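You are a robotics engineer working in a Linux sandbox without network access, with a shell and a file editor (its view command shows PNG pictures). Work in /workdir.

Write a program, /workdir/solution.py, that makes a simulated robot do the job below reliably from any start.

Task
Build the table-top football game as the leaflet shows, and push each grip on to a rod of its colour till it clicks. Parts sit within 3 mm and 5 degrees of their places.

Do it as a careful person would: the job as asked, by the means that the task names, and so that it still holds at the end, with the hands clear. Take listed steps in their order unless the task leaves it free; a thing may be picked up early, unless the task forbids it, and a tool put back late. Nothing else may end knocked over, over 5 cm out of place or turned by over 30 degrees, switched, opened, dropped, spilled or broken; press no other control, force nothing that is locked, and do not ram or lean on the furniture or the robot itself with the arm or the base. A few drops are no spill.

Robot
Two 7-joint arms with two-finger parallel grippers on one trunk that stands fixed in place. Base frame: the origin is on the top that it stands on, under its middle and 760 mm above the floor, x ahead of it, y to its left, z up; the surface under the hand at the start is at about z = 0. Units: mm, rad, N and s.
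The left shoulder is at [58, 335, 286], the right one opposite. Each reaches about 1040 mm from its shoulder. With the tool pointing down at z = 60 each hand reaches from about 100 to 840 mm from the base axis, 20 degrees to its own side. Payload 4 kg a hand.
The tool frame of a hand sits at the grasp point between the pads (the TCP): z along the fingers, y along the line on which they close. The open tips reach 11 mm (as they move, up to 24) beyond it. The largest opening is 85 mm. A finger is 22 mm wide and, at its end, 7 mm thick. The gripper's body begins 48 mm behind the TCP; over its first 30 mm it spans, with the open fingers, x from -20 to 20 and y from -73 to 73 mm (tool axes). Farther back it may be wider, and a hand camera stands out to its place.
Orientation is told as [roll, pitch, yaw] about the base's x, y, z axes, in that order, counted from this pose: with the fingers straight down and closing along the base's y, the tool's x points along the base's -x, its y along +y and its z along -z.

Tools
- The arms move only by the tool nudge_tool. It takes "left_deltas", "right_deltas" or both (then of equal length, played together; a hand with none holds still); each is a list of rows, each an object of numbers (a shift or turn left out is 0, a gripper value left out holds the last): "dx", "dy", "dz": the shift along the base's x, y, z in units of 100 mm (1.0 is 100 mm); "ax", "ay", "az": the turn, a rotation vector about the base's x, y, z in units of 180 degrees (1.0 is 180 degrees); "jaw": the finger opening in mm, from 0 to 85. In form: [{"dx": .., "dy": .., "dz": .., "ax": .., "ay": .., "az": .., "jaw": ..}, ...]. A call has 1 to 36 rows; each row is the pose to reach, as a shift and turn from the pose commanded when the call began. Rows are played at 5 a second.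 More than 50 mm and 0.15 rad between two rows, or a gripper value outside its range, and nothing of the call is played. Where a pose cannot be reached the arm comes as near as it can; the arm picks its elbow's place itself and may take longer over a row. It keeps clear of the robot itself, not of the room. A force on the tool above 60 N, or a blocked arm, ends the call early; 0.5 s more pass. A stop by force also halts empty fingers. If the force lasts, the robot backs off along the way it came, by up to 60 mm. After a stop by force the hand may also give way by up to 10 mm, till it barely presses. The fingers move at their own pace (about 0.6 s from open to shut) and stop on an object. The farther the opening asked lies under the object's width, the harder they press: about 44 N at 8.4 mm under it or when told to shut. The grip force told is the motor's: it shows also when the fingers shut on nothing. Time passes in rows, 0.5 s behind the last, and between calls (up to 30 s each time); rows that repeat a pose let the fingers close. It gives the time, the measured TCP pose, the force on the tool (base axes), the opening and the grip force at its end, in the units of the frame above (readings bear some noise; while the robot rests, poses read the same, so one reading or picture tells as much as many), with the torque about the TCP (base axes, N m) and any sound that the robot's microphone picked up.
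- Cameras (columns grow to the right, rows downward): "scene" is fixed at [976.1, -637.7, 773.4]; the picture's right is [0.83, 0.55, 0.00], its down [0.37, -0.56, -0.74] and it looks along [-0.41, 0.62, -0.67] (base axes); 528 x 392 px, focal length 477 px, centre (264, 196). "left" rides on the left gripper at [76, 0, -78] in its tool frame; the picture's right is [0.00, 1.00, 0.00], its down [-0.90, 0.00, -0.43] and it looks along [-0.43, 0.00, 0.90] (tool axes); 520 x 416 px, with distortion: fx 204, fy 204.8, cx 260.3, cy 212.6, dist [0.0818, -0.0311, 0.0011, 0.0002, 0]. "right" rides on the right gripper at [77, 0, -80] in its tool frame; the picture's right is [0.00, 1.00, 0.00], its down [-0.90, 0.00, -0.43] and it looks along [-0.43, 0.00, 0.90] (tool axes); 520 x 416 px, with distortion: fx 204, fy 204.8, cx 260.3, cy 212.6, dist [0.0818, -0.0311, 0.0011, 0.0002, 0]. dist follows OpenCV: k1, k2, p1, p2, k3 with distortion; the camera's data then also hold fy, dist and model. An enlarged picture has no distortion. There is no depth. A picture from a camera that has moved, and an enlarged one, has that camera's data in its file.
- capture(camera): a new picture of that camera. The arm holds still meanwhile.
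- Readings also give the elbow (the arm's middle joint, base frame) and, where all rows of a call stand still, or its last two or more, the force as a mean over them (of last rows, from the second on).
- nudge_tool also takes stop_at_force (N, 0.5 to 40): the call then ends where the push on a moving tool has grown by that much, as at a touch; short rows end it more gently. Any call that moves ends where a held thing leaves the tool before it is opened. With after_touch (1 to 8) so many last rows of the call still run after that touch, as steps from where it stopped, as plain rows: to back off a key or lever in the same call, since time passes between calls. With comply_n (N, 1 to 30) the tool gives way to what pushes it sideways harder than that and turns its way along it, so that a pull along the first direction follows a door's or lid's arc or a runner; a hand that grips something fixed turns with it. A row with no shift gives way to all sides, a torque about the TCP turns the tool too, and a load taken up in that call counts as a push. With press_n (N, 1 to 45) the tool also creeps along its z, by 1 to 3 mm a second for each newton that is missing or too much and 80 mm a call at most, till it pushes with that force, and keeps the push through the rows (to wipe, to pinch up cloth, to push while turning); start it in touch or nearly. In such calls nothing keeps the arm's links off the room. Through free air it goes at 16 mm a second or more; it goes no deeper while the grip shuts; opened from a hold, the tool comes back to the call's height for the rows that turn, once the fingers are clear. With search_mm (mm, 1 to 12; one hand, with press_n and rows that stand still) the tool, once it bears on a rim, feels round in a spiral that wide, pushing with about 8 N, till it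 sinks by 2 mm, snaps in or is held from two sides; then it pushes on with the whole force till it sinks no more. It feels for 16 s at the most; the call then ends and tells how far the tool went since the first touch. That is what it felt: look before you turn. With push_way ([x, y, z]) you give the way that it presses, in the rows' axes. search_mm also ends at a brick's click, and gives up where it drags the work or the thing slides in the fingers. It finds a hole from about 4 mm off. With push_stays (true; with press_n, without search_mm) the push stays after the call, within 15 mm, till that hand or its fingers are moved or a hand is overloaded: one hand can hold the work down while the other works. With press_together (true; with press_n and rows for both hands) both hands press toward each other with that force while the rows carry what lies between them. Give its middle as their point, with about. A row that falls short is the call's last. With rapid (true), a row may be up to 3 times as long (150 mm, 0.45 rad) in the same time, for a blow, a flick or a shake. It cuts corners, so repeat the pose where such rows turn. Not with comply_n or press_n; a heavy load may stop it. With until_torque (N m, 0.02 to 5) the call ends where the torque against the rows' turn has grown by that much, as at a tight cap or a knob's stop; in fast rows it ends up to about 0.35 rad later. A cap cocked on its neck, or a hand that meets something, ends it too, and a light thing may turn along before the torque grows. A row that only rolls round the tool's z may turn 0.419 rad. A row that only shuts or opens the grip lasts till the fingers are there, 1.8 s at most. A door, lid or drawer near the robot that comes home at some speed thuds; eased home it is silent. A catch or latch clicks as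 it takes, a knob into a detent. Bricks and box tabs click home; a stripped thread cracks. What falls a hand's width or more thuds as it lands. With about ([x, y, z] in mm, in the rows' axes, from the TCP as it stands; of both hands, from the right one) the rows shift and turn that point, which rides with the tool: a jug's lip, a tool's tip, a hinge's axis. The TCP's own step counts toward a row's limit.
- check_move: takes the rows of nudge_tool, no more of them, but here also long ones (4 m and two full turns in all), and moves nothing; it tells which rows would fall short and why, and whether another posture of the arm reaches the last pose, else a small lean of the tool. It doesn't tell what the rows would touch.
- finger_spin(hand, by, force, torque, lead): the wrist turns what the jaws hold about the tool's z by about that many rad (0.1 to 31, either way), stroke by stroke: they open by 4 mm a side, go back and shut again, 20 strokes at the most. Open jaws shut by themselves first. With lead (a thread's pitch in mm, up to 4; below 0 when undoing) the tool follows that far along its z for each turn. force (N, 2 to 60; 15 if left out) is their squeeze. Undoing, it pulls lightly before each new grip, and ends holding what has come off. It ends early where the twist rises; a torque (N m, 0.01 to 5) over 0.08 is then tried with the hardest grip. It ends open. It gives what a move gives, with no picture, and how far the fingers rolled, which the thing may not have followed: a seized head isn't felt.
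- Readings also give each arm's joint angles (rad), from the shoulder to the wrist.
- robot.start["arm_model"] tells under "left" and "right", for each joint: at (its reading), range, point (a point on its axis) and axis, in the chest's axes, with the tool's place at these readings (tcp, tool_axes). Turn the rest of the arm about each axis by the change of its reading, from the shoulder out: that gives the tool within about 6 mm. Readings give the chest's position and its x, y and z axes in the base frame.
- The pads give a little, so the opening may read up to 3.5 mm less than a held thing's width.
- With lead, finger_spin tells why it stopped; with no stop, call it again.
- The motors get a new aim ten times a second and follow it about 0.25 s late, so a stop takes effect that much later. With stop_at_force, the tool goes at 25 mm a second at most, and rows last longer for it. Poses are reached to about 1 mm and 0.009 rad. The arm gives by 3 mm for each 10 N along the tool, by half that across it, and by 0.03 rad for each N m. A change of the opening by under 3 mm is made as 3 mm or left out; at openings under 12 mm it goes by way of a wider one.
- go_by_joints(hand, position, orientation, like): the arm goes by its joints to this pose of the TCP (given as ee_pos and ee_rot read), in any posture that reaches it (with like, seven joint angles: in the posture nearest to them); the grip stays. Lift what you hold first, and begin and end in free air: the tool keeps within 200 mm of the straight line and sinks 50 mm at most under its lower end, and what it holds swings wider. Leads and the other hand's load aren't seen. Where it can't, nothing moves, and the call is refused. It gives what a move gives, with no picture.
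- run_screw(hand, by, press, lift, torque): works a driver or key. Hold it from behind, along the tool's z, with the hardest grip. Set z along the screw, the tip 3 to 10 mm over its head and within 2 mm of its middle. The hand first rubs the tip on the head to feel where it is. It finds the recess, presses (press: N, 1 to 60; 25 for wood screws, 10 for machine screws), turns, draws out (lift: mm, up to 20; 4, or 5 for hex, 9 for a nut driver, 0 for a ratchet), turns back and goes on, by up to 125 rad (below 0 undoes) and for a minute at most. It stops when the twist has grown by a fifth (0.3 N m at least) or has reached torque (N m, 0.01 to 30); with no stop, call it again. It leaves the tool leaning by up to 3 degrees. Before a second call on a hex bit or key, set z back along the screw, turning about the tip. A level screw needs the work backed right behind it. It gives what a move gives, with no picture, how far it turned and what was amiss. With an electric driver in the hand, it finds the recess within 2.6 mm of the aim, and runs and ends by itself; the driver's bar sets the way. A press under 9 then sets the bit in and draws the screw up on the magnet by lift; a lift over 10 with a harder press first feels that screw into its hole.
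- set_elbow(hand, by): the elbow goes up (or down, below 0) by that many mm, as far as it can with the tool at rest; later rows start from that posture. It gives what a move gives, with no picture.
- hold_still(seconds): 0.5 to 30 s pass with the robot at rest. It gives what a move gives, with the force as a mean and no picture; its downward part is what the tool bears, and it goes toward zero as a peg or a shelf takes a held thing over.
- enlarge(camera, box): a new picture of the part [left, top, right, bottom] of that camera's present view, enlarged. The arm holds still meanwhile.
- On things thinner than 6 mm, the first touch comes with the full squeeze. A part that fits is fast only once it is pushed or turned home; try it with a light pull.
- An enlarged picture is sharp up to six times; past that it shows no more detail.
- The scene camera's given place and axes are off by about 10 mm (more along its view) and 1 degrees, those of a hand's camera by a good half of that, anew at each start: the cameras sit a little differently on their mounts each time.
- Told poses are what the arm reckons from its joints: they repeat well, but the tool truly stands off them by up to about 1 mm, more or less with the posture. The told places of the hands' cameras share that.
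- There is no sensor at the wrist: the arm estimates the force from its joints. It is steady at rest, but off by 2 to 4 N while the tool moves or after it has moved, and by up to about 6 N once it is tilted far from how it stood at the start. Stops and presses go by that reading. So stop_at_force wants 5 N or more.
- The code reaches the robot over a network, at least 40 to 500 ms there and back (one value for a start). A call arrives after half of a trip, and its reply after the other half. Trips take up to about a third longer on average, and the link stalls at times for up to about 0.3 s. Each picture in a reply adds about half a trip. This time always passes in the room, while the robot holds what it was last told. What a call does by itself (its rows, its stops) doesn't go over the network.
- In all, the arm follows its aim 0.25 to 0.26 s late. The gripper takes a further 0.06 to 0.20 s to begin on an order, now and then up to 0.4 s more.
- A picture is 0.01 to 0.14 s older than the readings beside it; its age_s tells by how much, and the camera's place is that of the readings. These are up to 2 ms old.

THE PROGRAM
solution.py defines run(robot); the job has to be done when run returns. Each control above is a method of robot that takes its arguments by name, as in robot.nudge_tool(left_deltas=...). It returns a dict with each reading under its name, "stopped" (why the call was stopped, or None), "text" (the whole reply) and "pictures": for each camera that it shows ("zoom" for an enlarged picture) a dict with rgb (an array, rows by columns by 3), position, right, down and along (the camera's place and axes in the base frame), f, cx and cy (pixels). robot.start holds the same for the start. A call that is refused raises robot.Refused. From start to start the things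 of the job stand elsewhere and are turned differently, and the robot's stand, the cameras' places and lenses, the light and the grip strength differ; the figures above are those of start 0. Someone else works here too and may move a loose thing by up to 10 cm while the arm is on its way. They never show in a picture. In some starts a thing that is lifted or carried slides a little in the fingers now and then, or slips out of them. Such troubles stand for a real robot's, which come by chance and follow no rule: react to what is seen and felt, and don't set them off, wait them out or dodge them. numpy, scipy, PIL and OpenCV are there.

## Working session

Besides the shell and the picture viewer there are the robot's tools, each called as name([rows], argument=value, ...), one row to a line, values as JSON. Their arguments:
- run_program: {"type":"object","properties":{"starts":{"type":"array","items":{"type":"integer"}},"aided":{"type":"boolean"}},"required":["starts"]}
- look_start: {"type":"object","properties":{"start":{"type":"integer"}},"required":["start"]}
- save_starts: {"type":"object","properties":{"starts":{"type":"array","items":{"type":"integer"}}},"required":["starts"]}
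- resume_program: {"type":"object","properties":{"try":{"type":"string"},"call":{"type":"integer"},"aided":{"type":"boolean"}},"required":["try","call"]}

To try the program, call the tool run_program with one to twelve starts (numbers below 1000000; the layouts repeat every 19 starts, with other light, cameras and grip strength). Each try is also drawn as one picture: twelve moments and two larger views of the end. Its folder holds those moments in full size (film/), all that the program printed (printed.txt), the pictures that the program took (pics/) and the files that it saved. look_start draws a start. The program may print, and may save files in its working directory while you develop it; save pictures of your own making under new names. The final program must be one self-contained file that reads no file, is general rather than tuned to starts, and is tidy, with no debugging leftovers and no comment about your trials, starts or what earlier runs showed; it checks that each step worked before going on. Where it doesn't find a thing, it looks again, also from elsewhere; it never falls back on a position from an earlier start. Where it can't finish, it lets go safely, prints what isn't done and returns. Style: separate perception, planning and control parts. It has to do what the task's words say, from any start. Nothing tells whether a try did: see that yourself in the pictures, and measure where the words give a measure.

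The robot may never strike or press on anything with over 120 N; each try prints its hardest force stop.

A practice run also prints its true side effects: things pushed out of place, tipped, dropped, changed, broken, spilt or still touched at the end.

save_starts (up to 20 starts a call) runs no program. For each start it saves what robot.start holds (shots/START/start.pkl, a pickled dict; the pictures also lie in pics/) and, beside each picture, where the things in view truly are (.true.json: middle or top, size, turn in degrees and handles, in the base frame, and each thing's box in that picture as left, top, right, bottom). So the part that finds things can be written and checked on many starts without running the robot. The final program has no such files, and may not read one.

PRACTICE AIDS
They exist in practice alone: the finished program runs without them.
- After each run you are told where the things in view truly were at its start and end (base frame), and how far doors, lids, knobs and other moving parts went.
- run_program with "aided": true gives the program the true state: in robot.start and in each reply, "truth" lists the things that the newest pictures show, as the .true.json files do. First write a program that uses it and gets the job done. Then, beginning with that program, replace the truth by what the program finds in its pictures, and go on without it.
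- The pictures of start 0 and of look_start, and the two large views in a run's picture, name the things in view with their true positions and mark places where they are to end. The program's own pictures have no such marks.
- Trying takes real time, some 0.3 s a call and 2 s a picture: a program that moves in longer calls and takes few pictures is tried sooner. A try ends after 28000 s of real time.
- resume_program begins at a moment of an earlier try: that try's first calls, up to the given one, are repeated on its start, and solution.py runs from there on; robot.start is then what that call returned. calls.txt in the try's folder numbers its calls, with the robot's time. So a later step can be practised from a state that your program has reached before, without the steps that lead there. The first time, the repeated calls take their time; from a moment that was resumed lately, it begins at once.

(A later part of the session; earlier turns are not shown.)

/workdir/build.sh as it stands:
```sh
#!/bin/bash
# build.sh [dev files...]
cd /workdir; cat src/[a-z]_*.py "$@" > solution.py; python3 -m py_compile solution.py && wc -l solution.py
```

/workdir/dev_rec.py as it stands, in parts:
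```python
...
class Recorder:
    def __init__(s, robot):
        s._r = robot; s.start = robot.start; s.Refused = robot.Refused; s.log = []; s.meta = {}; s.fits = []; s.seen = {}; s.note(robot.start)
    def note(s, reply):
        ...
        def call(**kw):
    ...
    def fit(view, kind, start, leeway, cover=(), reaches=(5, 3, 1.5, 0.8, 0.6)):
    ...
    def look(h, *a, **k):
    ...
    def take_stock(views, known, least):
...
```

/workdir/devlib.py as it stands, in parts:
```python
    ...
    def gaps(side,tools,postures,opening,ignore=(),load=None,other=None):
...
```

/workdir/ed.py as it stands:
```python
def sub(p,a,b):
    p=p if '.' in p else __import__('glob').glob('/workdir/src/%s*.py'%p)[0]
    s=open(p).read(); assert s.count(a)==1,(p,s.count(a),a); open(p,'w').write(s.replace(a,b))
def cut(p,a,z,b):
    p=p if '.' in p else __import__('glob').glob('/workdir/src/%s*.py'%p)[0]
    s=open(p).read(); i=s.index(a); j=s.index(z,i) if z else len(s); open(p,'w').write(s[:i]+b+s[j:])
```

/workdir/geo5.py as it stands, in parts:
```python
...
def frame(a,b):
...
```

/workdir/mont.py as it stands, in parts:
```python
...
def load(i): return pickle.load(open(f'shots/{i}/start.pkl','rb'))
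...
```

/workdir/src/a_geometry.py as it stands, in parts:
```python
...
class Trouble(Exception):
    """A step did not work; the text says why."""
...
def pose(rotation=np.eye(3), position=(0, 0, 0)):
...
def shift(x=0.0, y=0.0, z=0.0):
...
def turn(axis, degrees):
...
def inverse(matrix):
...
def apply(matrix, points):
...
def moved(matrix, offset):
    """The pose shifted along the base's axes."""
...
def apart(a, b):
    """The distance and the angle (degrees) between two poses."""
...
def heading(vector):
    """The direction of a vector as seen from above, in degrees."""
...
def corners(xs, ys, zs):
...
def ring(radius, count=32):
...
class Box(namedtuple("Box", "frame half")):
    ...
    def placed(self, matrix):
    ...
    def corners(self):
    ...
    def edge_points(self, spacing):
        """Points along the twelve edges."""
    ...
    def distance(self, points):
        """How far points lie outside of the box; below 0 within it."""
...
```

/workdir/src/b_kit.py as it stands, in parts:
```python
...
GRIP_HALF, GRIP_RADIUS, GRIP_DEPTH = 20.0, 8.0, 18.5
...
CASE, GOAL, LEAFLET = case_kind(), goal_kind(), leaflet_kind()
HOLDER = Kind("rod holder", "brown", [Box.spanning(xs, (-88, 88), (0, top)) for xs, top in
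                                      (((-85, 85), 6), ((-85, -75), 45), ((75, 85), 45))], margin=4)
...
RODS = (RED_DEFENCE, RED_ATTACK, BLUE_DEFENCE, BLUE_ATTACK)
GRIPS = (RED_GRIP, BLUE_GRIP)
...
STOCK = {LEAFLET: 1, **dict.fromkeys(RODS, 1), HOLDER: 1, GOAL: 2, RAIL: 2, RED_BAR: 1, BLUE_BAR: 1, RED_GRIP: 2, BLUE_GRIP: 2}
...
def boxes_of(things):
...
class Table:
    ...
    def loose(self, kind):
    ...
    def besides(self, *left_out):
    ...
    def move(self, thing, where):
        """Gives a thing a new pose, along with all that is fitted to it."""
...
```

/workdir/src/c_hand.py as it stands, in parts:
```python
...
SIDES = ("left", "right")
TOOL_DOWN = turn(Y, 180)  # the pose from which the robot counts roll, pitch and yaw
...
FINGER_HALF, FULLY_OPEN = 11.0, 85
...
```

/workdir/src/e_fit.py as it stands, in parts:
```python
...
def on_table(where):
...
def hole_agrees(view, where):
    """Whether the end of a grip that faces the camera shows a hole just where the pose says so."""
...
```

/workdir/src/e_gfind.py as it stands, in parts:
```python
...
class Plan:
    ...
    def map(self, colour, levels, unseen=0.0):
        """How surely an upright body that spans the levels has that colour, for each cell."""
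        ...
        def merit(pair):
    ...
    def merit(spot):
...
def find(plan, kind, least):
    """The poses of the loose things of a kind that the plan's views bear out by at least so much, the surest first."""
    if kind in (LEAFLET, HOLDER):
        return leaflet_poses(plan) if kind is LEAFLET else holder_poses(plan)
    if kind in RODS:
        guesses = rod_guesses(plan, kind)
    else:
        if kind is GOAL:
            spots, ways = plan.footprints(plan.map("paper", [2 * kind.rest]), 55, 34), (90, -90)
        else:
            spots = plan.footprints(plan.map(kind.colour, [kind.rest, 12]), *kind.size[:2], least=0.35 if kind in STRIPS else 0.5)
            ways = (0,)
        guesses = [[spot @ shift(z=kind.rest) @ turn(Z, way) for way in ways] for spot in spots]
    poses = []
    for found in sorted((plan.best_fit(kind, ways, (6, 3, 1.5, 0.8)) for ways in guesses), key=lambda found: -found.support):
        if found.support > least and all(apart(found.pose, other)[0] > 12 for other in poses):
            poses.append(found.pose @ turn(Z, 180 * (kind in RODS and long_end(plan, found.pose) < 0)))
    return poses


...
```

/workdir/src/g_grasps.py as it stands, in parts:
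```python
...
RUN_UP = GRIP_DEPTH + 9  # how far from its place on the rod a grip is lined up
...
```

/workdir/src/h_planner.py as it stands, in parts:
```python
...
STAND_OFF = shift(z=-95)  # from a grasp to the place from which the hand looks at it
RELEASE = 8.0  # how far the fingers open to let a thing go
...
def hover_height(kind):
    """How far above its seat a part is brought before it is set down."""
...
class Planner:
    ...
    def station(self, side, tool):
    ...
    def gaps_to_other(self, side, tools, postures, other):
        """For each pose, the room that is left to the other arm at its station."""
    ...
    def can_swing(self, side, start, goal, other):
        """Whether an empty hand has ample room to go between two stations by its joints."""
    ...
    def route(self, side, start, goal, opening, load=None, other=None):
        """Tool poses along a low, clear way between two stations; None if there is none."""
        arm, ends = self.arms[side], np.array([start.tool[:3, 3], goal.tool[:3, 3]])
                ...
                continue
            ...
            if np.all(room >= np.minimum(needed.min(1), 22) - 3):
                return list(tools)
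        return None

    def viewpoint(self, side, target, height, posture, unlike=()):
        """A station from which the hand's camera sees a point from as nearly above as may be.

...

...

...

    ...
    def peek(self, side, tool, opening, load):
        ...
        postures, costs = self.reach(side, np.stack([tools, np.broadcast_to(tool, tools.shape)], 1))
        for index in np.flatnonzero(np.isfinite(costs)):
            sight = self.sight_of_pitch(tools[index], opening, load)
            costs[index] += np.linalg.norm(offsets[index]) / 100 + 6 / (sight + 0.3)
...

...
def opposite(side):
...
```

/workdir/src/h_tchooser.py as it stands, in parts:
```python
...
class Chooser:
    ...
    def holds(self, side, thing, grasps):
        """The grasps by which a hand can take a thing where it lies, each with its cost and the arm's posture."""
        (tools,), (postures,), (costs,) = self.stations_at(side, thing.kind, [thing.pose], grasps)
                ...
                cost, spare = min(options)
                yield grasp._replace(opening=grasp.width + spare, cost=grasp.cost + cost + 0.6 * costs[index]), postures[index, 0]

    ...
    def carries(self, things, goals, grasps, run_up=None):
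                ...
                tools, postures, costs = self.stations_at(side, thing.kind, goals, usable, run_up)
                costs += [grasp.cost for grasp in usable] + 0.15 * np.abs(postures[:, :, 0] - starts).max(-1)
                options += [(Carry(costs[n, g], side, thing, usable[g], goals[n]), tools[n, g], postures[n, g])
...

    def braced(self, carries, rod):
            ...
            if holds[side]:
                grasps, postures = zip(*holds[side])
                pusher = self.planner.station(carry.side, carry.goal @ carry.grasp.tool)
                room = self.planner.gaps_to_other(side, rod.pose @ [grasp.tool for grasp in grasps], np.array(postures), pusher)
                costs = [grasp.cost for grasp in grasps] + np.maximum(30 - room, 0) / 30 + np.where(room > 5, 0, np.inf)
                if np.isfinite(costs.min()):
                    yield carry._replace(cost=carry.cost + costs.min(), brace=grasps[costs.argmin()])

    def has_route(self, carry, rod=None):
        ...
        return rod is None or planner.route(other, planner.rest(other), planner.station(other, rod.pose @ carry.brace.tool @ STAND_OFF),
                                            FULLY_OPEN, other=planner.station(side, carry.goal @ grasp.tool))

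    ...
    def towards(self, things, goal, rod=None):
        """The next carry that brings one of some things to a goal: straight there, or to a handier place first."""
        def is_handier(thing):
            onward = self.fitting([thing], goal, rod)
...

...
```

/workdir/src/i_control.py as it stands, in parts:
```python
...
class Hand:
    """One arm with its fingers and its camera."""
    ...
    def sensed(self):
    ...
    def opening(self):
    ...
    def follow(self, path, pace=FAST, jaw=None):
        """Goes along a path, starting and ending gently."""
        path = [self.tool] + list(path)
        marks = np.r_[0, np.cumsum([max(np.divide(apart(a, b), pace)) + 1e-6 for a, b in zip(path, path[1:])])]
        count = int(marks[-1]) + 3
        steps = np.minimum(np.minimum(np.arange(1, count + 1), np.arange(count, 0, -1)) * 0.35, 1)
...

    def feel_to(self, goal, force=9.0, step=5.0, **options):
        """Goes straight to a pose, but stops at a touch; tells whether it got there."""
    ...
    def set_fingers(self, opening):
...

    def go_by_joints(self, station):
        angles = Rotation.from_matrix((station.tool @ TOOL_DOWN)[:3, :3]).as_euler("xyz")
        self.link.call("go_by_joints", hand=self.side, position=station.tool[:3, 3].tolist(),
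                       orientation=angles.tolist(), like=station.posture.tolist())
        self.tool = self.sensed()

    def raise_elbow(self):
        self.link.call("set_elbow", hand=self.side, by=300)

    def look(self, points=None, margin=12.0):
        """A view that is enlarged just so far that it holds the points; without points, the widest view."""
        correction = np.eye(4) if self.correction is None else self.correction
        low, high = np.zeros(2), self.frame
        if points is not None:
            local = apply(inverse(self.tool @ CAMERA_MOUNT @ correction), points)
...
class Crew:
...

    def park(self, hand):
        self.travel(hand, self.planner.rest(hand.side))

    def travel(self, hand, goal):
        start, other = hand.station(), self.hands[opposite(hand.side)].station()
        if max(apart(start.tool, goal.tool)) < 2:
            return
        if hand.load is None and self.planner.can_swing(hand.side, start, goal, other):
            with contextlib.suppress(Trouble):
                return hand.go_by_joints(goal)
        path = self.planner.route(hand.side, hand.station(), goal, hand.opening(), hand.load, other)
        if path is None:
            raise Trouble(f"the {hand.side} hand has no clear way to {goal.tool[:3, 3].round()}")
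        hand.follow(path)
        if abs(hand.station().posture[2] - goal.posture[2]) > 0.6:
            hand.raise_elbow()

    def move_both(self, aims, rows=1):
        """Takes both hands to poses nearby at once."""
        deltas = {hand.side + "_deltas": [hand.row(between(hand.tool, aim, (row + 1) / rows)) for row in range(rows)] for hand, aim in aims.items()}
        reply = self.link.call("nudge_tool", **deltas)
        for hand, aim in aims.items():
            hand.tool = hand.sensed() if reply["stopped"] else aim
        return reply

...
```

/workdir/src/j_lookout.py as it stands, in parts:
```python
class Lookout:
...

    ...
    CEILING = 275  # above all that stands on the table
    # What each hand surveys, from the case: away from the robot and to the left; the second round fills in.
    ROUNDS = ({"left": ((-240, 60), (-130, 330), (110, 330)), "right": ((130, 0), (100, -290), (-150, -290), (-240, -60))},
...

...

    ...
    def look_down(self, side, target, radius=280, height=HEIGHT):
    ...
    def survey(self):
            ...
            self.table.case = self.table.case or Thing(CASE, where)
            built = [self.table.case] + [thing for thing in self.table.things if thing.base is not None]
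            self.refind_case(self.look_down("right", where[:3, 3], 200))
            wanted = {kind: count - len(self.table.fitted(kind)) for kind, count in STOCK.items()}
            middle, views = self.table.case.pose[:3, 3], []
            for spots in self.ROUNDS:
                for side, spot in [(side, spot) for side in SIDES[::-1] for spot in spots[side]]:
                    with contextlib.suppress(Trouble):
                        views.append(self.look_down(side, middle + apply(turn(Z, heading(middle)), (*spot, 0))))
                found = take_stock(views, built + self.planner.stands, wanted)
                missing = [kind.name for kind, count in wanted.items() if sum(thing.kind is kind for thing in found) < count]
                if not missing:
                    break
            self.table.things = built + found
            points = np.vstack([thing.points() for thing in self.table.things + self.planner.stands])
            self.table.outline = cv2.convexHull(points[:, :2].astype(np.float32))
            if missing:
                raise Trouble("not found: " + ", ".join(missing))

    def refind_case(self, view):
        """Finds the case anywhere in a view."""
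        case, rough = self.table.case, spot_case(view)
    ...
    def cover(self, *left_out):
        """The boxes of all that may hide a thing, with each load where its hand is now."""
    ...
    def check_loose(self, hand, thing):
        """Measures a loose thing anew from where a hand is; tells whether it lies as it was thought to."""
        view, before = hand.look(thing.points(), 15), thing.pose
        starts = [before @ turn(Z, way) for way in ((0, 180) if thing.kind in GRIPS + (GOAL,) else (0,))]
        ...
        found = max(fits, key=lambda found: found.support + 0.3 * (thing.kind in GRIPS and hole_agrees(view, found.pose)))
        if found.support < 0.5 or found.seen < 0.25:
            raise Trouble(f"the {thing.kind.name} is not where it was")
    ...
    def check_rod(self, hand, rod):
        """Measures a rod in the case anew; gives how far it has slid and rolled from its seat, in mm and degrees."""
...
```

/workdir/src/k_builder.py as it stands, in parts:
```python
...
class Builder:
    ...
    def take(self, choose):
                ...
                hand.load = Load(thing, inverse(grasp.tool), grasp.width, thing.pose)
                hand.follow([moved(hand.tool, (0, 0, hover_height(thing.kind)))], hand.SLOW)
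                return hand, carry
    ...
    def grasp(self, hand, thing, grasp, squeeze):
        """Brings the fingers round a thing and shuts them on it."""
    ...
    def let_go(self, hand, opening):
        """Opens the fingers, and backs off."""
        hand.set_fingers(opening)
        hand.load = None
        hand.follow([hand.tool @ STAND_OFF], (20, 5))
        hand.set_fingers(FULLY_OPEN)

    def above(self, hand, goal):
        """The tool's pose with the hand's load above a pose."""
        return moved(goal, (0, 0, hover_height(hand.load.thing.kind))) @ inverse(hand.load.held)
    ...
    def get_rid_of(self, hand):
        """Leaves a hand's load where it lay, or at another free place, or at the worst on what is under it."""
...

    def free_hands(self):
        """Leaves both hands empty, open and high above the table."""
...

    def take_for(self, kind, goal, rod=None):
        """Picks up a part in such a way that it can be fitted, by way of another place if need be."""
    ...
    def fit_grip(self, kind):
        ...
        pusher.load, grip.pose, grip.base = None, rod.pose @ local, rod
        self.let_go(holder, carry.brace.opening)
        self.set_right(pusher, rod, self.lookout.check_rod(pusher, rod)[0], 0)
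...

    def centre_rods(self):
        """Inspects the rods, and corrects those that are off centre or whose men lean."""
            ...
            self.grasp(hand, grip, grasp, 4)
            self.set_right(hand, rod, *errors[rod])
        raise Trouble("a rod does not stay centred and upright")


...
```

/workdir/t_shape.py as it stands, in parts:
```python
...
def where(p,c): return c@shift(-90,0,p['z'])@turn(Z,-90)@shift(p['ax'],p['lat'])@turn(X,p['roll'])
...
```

```bash
cd /workdir && cat > /tmp/e5.py <<'EOF'
import sys; sys.path.insert(0,'/workdir')
from ed import *
sub('e_gfind', "if found.support > least and all(", "if found.support > least - 0.15 * (kind in RODS) and all(")
cut('j_', "            built = [self.table.case] +", "    def refind_case", '''            self.refind_case(self.look_down("right", where[:3, 3], 200))
            things = [self.table.case] + [thing for thing in self.table.things if thing.base is not None]
            middle, views = self.table.case.pose[:3, 3], []
            for least, spots in self.ROUNDS:
                for side, spot in [(side, spot) for side in SIDES[::-1] for spot in spots[side]]:
                    with contextlib.suppress(Trouble):
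                        views.append(self.look_down(side, middle + apply(turn(Z, heading(middle)), (*spot, 0))))
                things += take_stock(views, things + self.planner.stands, least)
                if len(things) > sum(STOCK.values()):
                    break
        for kind in (LEAFLET, HOLDER):
            things += [] if any(thing.kind is kind for thing in things) else self.table.loose(kind)
        self.table.things = things
        points = np.vstack([thing.points() for thing in things + self.planner.stands])
        self.table.outline = cv2.convexHull(points[:, :2].astype(np.float32))
        if not self.table.loose(LEAFLET):
            raise Trouble("the leaflet is not to be seen")

''')
cut('j_', "    # What each hand surveys", "\n    def __init__", '''    # For each round of a survey: the support that a find needs, and where each hand looks (from the case: ahead, left).
    ROUNDS = ((0.66, {"left": ((-240, 60), (-130, 330), (110, 330)), "right": ((130, 0), (100, -290), (-150, -290), (-240, -60))}),
              (0.58, {"left": ((0, 0), (220, 130), (0, 470), (-300, 330)), "right": ((0, -130), (220, -200), (0, -470), (-300, -330))}))
''')
cut('j_', "        view, before = hand.look(thing.points(), 15), thing.pose", "        if found.support < 0.5 or", '''        def merit(found):
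            return found.support + 0.3 * (thing.kind in GRIPS and hole_agrees(view, found.pose))

        view, before = hand.look(thing.points(), 15), thing.pose
        found = fit(view, thing.kind, before, on_table(before), self.cover(thing))
        if thing.kind in GRIPS + (GOAL,):
            turned = fit(view, thing.kind, before @ turn(Z, 180), on_table(before), self.cover(thing))
            conviction = thing.conviction + found.seen * (merit(found) - merit(turned))
            found, thing.conviction = turned if conviction < 0 else found, abs(conviction)
''')
# planner
sub('h_planner', '''        """Tool poses along a low, clear way between two stations; None if there is none."""''', '''        """Stations along a low, clear way between two stations; None if there is none."""''')
sub('h_planner', "                return list(tools)\n", "                return list(map(Station, tools, postures))\n")
sub('h_planner', '''    def viewpoint(self''', '''    def swing_within(self, side, way, other):
        """The first and the last station of a long stretch of a way that an empty hand can swing across; None if there is none."""
        ends = [int(share * (len(way) - 1)) for share in (0, 0.1, 0.2, 0.35)]
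        for first, cut in sorted(itertools.product(ends, ends), key=sum):
            if self.can_swing(side, way[first], way[-1 - cut], other):
                return first, len(way) - 1 - cut
        return None

    def is_covered(self, thing, where):
        """Whether a thing would catch on another if it were lifted straight up from a pose."""
        hull = thing.kind.hull.placed(where)
        points = np.vstack([box.edge_points(5) for box in boxes_of(self.table.besides(thing))])
        points = points[np.abs(points[:, 2] - hull.corners()[:, 2].max() - 52) < 50]
        return bool(np.any(hull.distance(np.c_[points[:, :2], np.full(len(points), hull.frame[2, 3])]) < 4))

    def way_up(self, side, start, load):
        """Tool poses that lift a load: straight up, or first sideways from under what covers it."""
        lift = hover_height(load.thing.kind) * Z
        if not self.is_covered(load.thing, load.origin):
            return [moved(start.tool, lift)]
        for aside in np.pad(np.vstack([ring(distance, 12) for distance in (20, 40, 70)]), ((0, 0), (0, 1))):
            tools = [moved(start.tool, 3 * Z + share * aside) for share in np.linspace(0, 1, 8)] + [moved(start.tool, aside + lift)]
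            room = self.gaps(side, tools, np.tile(start.posture, (len(tools), 1)), round(load.width), load=load)
            if room.min() > min(room[0], 0) - 0.5 and not self.is_covered(load.thing, moved(load.origin, aside)):
                return tools
        raise Trouble(f"the {load.thing.kind.name} cannot be got out from where it lies")

    def viewpoint(self''')
sub('h_tch', '''        for index in np.flatnonzero(np.isfinite(costs)):
            grasp, options''', '''        covered = thing.base is None and self.planner.is_covered(thing, thing.pose)
        for index in np.flatnonzero(np.isfinite(costs)):
            grasp, options''')
sub('h_tch', "cost=grasp.cost + cost + 0.6 * costs[index]), postures[index, 0]", "cost=grasp.cost + cost + 0.6 * costs[index] + self.AWKWARD * covered), postures[index]")
sub('h_tch', '''each with its cost and the arm's posture."""''', '''each with its cost and the arm's postures."""''')
sub('h_tch', "np.abs(postures[:, :, 0] - starts).max(-1)", "np.abs(postures[:, :, 0] - np.array(starts)[:, 0]).max(-1)")
cut('h_tch', "                grasps, postures = zip(*holds[side])", "                costs = [grasp.cost for grasp in grasps] + np.max", '''                grasps, postures = zip(*holds[side])
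                tools, postures, home = rod.pose @ [grasp.tool for grasp in grasps], np.array(postures), carry.goal @ carry.grasp.tool
                pushers = [self.planner.station(carry.side, moved(home, back * rod.pose[:3, 0])) for back in (0, RUN_UP)]
                room = np.minimum(self.planner.gaps_to_other(side, tools, postures[:, 0], pushers[0]),
                                  self.planner.gaps_to_other(side, tools @ STAND_OFF, postures[:, 1], pushers[1]))
''')
sub('h_tch', "FULLY_OPEN, other=planner.station(side, carry.goal @ grasp.tool))", "FULLY_OPEN, other=planner.station(side, moved(carry.goal @ grasp.tool, RUN_UP * rod.pose[:3, 0])))")
sub('h_tch', '''        def is_handier(thing):''', '''        if not things:
            raise Trouble("the part is not to be found")

        def is_handier(thing):''')
# control
cut('i_', "    def travel(self", "    def move_both", '''    def travel(self, hand, goal):
        """Takes a hand to a station; if it is empty, by its joints for as much of the way as there is room to."""
        start, other = hand.station(), self.hands[opposite(hand.side)].station()
        if max(apart(start.tool, goal.tool)) < 2 and (hand.load or np.abs(start.posture - goal.posture).max() < 1.2):
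            return
        swings = hand.load is None and max(np.divide(apart(start.tool, goal.tool), (150, 20))) + np.abs(start.posture - goal.posture).max() > 1
        if swings and self.planner.can_swing(hand.side, start, goal, other) and hand.go_by_joints(goal):
            return
        way = self.planner.route(hand.side, start, goal, hand.opening(), hand.load, other)
        if way is None:
            raise Trouble(f"the {hand.side} hand has no clear way to {goal.tool[:3, 3].round()}")
        first, last = swings and self.planner.swing_within(hand.side, way, other) or (0, 0)
        if last:
            hand.follow([station.tool for station in way[1:first + 1]])
            way = way[last + 1:] if hand.go_by_joints(way[last]) else way[first:]
        hand.follow([station.tool for station in way])
        if abs(hand.station().posture[2] - goal.posture[2]) > 0.6:
            hand.raise_elbow()

''')
sub('i_', '''        """Goes along a path, starting and ending gently."""
''', '''        """Goes along a path, starting and ending gently."""
        if not path:
            return
''')
cut('i_', "    def go_by_joints(self", "    def raise_elbow", '''    def go_by_joints(self, station):
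        """Swings the arm to a station; tells whether the robot found a way."""
        angles = Rotation.from_matrix((station.tool @ TOOL_DOWN)[:3, :3]).as_euler("xyz")
        try:
            reply = self.link.call("go_by_joints", hand=self.side, position=station.tool[:3, 3].tolist(),
                                   orientation=angles.tolist(), like=station.posture.tolist())
        except Trouble:
            return False
        self.tool = self.sensed()
        if reply["stopped"]:
            raise Trouble(f"the {self.side} arm was stopped: {reply['stopped']}")
        return True

''')
sub('i_', '''    def park(self, hand):''', '''    def outermost_first(self):
        """The hands in the order in which they can leave: the arm that reaches further lies over the other."""
        return sorted(self.hands.values(), key=lambda hand: -np.linalg.norm(hand.tool[:2, 3]))

    def park(self, hand):''')
# builder
sub('k_', "hand.follow([moved(hand.tool, (0, 0, hover_height(thing.kind)))], hand.SLOW)", "hand.follow(self.planner.way_up(hand.side, hand.station(), hand.load), hand.SLOW)")
sub('k_', '''        hand.load = None
        hand.follow([hand.tool @ STAND_OFF], (20, 5))
''', '''        hand.load = None
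        self.back_off(hand)

    def back_off(self, hand):
        hand.follow([hand.tool @ STAND_OFF], (20, 5))
''')
cut('k_', "    def free_hands(self)", "    def take_for", '''    def free_hand(self, hand):
        """Leaves a hand empty, open and high above the table."""
        if hand.holds():
            self.get_rid_of(hand)
        elif hand.opening() < FULLY_OPEN - 5:
            self.let_go(hand, hand.opening() + RELEASE)
        if self.table.case is None:
            hand.follow([moved(hand.tool, (0, 0, max(0, 370 - hand.tool[2, 3])))])
        else:
            self.crew.park(hand)

    def free_hands(self):
        """Frees both hands, the empty ones first; one that is shut in by the other gets a second turn."""
        waiting = []
        for hand in sorted(self.crew.outermost_first(), key=Hand.holds):
            try:
                self.free_hand(hand)
            except Trouble:
                waiting.append(hand)
        for hand in waiting:
            self.free_hand(hand)

''')
cut('k_', "        self.let_go(holder, carry.brace.opening)", "    def centre_rods", '''        holder.set_fingers(carry.brace.opening)
        self.set_right(pusher, rod, self.lookout.check_rod(pusher, rod)[0], 0)
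        for hand in self.crew.outermost_first():
            self.back_off(hand)

    def set_right(self, hand, rod, slide, roll):
        """With a hand on a rod's grip, undoes the rod's slide and roll, and opens the fingers."""
        hand.feel_to(rod.pose @ shift(-slide) @ turn(X, -roll) @ inverse(rod.pose) @ hand.tool)
        self.table.move(rod, rod.pose @ shift(-slide))
        hand.set_fingers(2 * GRIP_RADIUS + RELEASE)

''')
sub('k_', "            self.set_right(hand, rod, *errors[rod])\n", "            self.set_right(hand, rod, *errors[rod])\n            self.back_off(hand)\n")
EOF
python3 /tmp/e5.py && ./build.sh devtruth.py dev_rec.py && export OMP_NUM_THREADS=1; (timeout 550 python3 t_plan.py 8 5 15 > /tmp/p1.txt 2>&1 &) ; timeout 550 python3 t_plan.py 12 13 4 > /tmp/p2.txt 2>&1; sleep 10; cat /tmp/p1.txt /tmp/p2.txt | sed 's/<[0-9]*:[0-9]*> //g'; grep -A12 "centring" runs/020_start1/log.txt | cut -c1-150;  grep "press" runs/020_start[16]/log.txt
```

```text
2080 solution.py
8 l0 l0 r0 r0 r0 r0 l0 l0 l0 l0 r0/0b0 r12/12b0 r0/0b0 l0/0b0+9 47s
5 EARLY blue grip r0->[ 475. -150.] l12 l0 r0 r0 r0 r0 l0 l0 l0 l12 RELAY r0->[450. 225.] l0/0b0 r0/36b0!2.8 r0/0b0 r12/12b12 91s
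15 EARLY side rail r0->[250.  50.] r0 r12 r0 r0 r0 r0 r0 r0 RELAY l45!4.8->[625. -50.] r0 r12 r0/0b17 r0/0b12 l12/12b0 RELAY r12->[ 600. -100.] l0/24b0 80s
12 EARLY red grip r0->[475. 125.] r0 r24 r0 r0 r0 r0 r0 r0 RELAY l35!2.9->[650.   0.] r0 r24 r0/0b12 RELAY r0->[475. 125.] r12/12b17 l0/0b0 l12/12b0 102s
13 EARLY blue grip r12->[ 500. -100.] l0 r0 r0 r12 r12 r12 r0 r0 r24 r12 r0/12b0 RELAY r0->[600. -75.] r0/0b17 l0/24b0 RELAY l24!3.0->[500. -75.] l0/12b0 107s
4 EARLY red grip r12->[450. 125.] EARLY blue grip l24->[500.  50.] r0 r24 r0 r0 r12 r0 r0 r0 RELAY l35!3.6->[650.  25.] l24 r12!2.7 r0/0b17 r12/12b12 RELAY r12->[600. -50.] l12/12b0 RELAY l0->[525.  50.] l12/17b0 159s
== centring the rods call 416 t 850
  419 check_case   case             s1.00 v0.69 d[-0.4 -0.2 -0.  -0.1 -0.1  0.1] err(1.4 -1.0 0.7|-0.2)
  420 check_rod    red defence rod  s0.81 v0.72 d[ 1.2 -0.6  0.  -0.4  0.   0. ] err(0.7 0.8 0.7|-0.2)
  421 check_rod    red attack rod   s0.83 v0.72 d[ 0.9 -0.3 -0.  -0.5 -0.  -0.3] err(0.9 1.0 0.6|0.5)
  422 check_rod    blue defence rod s0.77 v0.68 d[ 0.5  0.5 -0.  -0.4 -0.   0. ] err(-0.7 -1.0 0.6|-0.2)
  423 check_rod    blue attack rod  s0.87 v0.74 d[ 0.6  0.2 -0.   0.5  0.   0. ] err(-1.1 -1.2 0.6|-0.2)
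The game is built.
calls 424 cpu 130
runs/020_start1/log.txt:  press True 0 0 0 -0 -1 1 -0 2 6 9 12 -1
runs/020_start1/log.txt:  press True -2 -1 -1 -0 2 2 1 3 6 10 13 -3
runs/020_start1/log.txt:  press True 2 1 1 1 0 0 1 3 5 9 3
runs/020_start1/log.txt:  press True 1 2 1 -0 2 1 2 3 6 9 12 17 2
runs/020_start6/log.txt:  press True -0 1 3 1 0 -1 0 3 7 10 3
runs/020_start6/log.txt:  press True -0 0 1 1 -0 1 -0 2 6 10 12 -1
runs/020_start6/log.txt:  press True 1 2 1 1 1 -1 -1 2 6 9 13 2
runs/020_start6/log.txt:  press True 1 1 3 4 5 5 4 6 10 13 17 19 1
```

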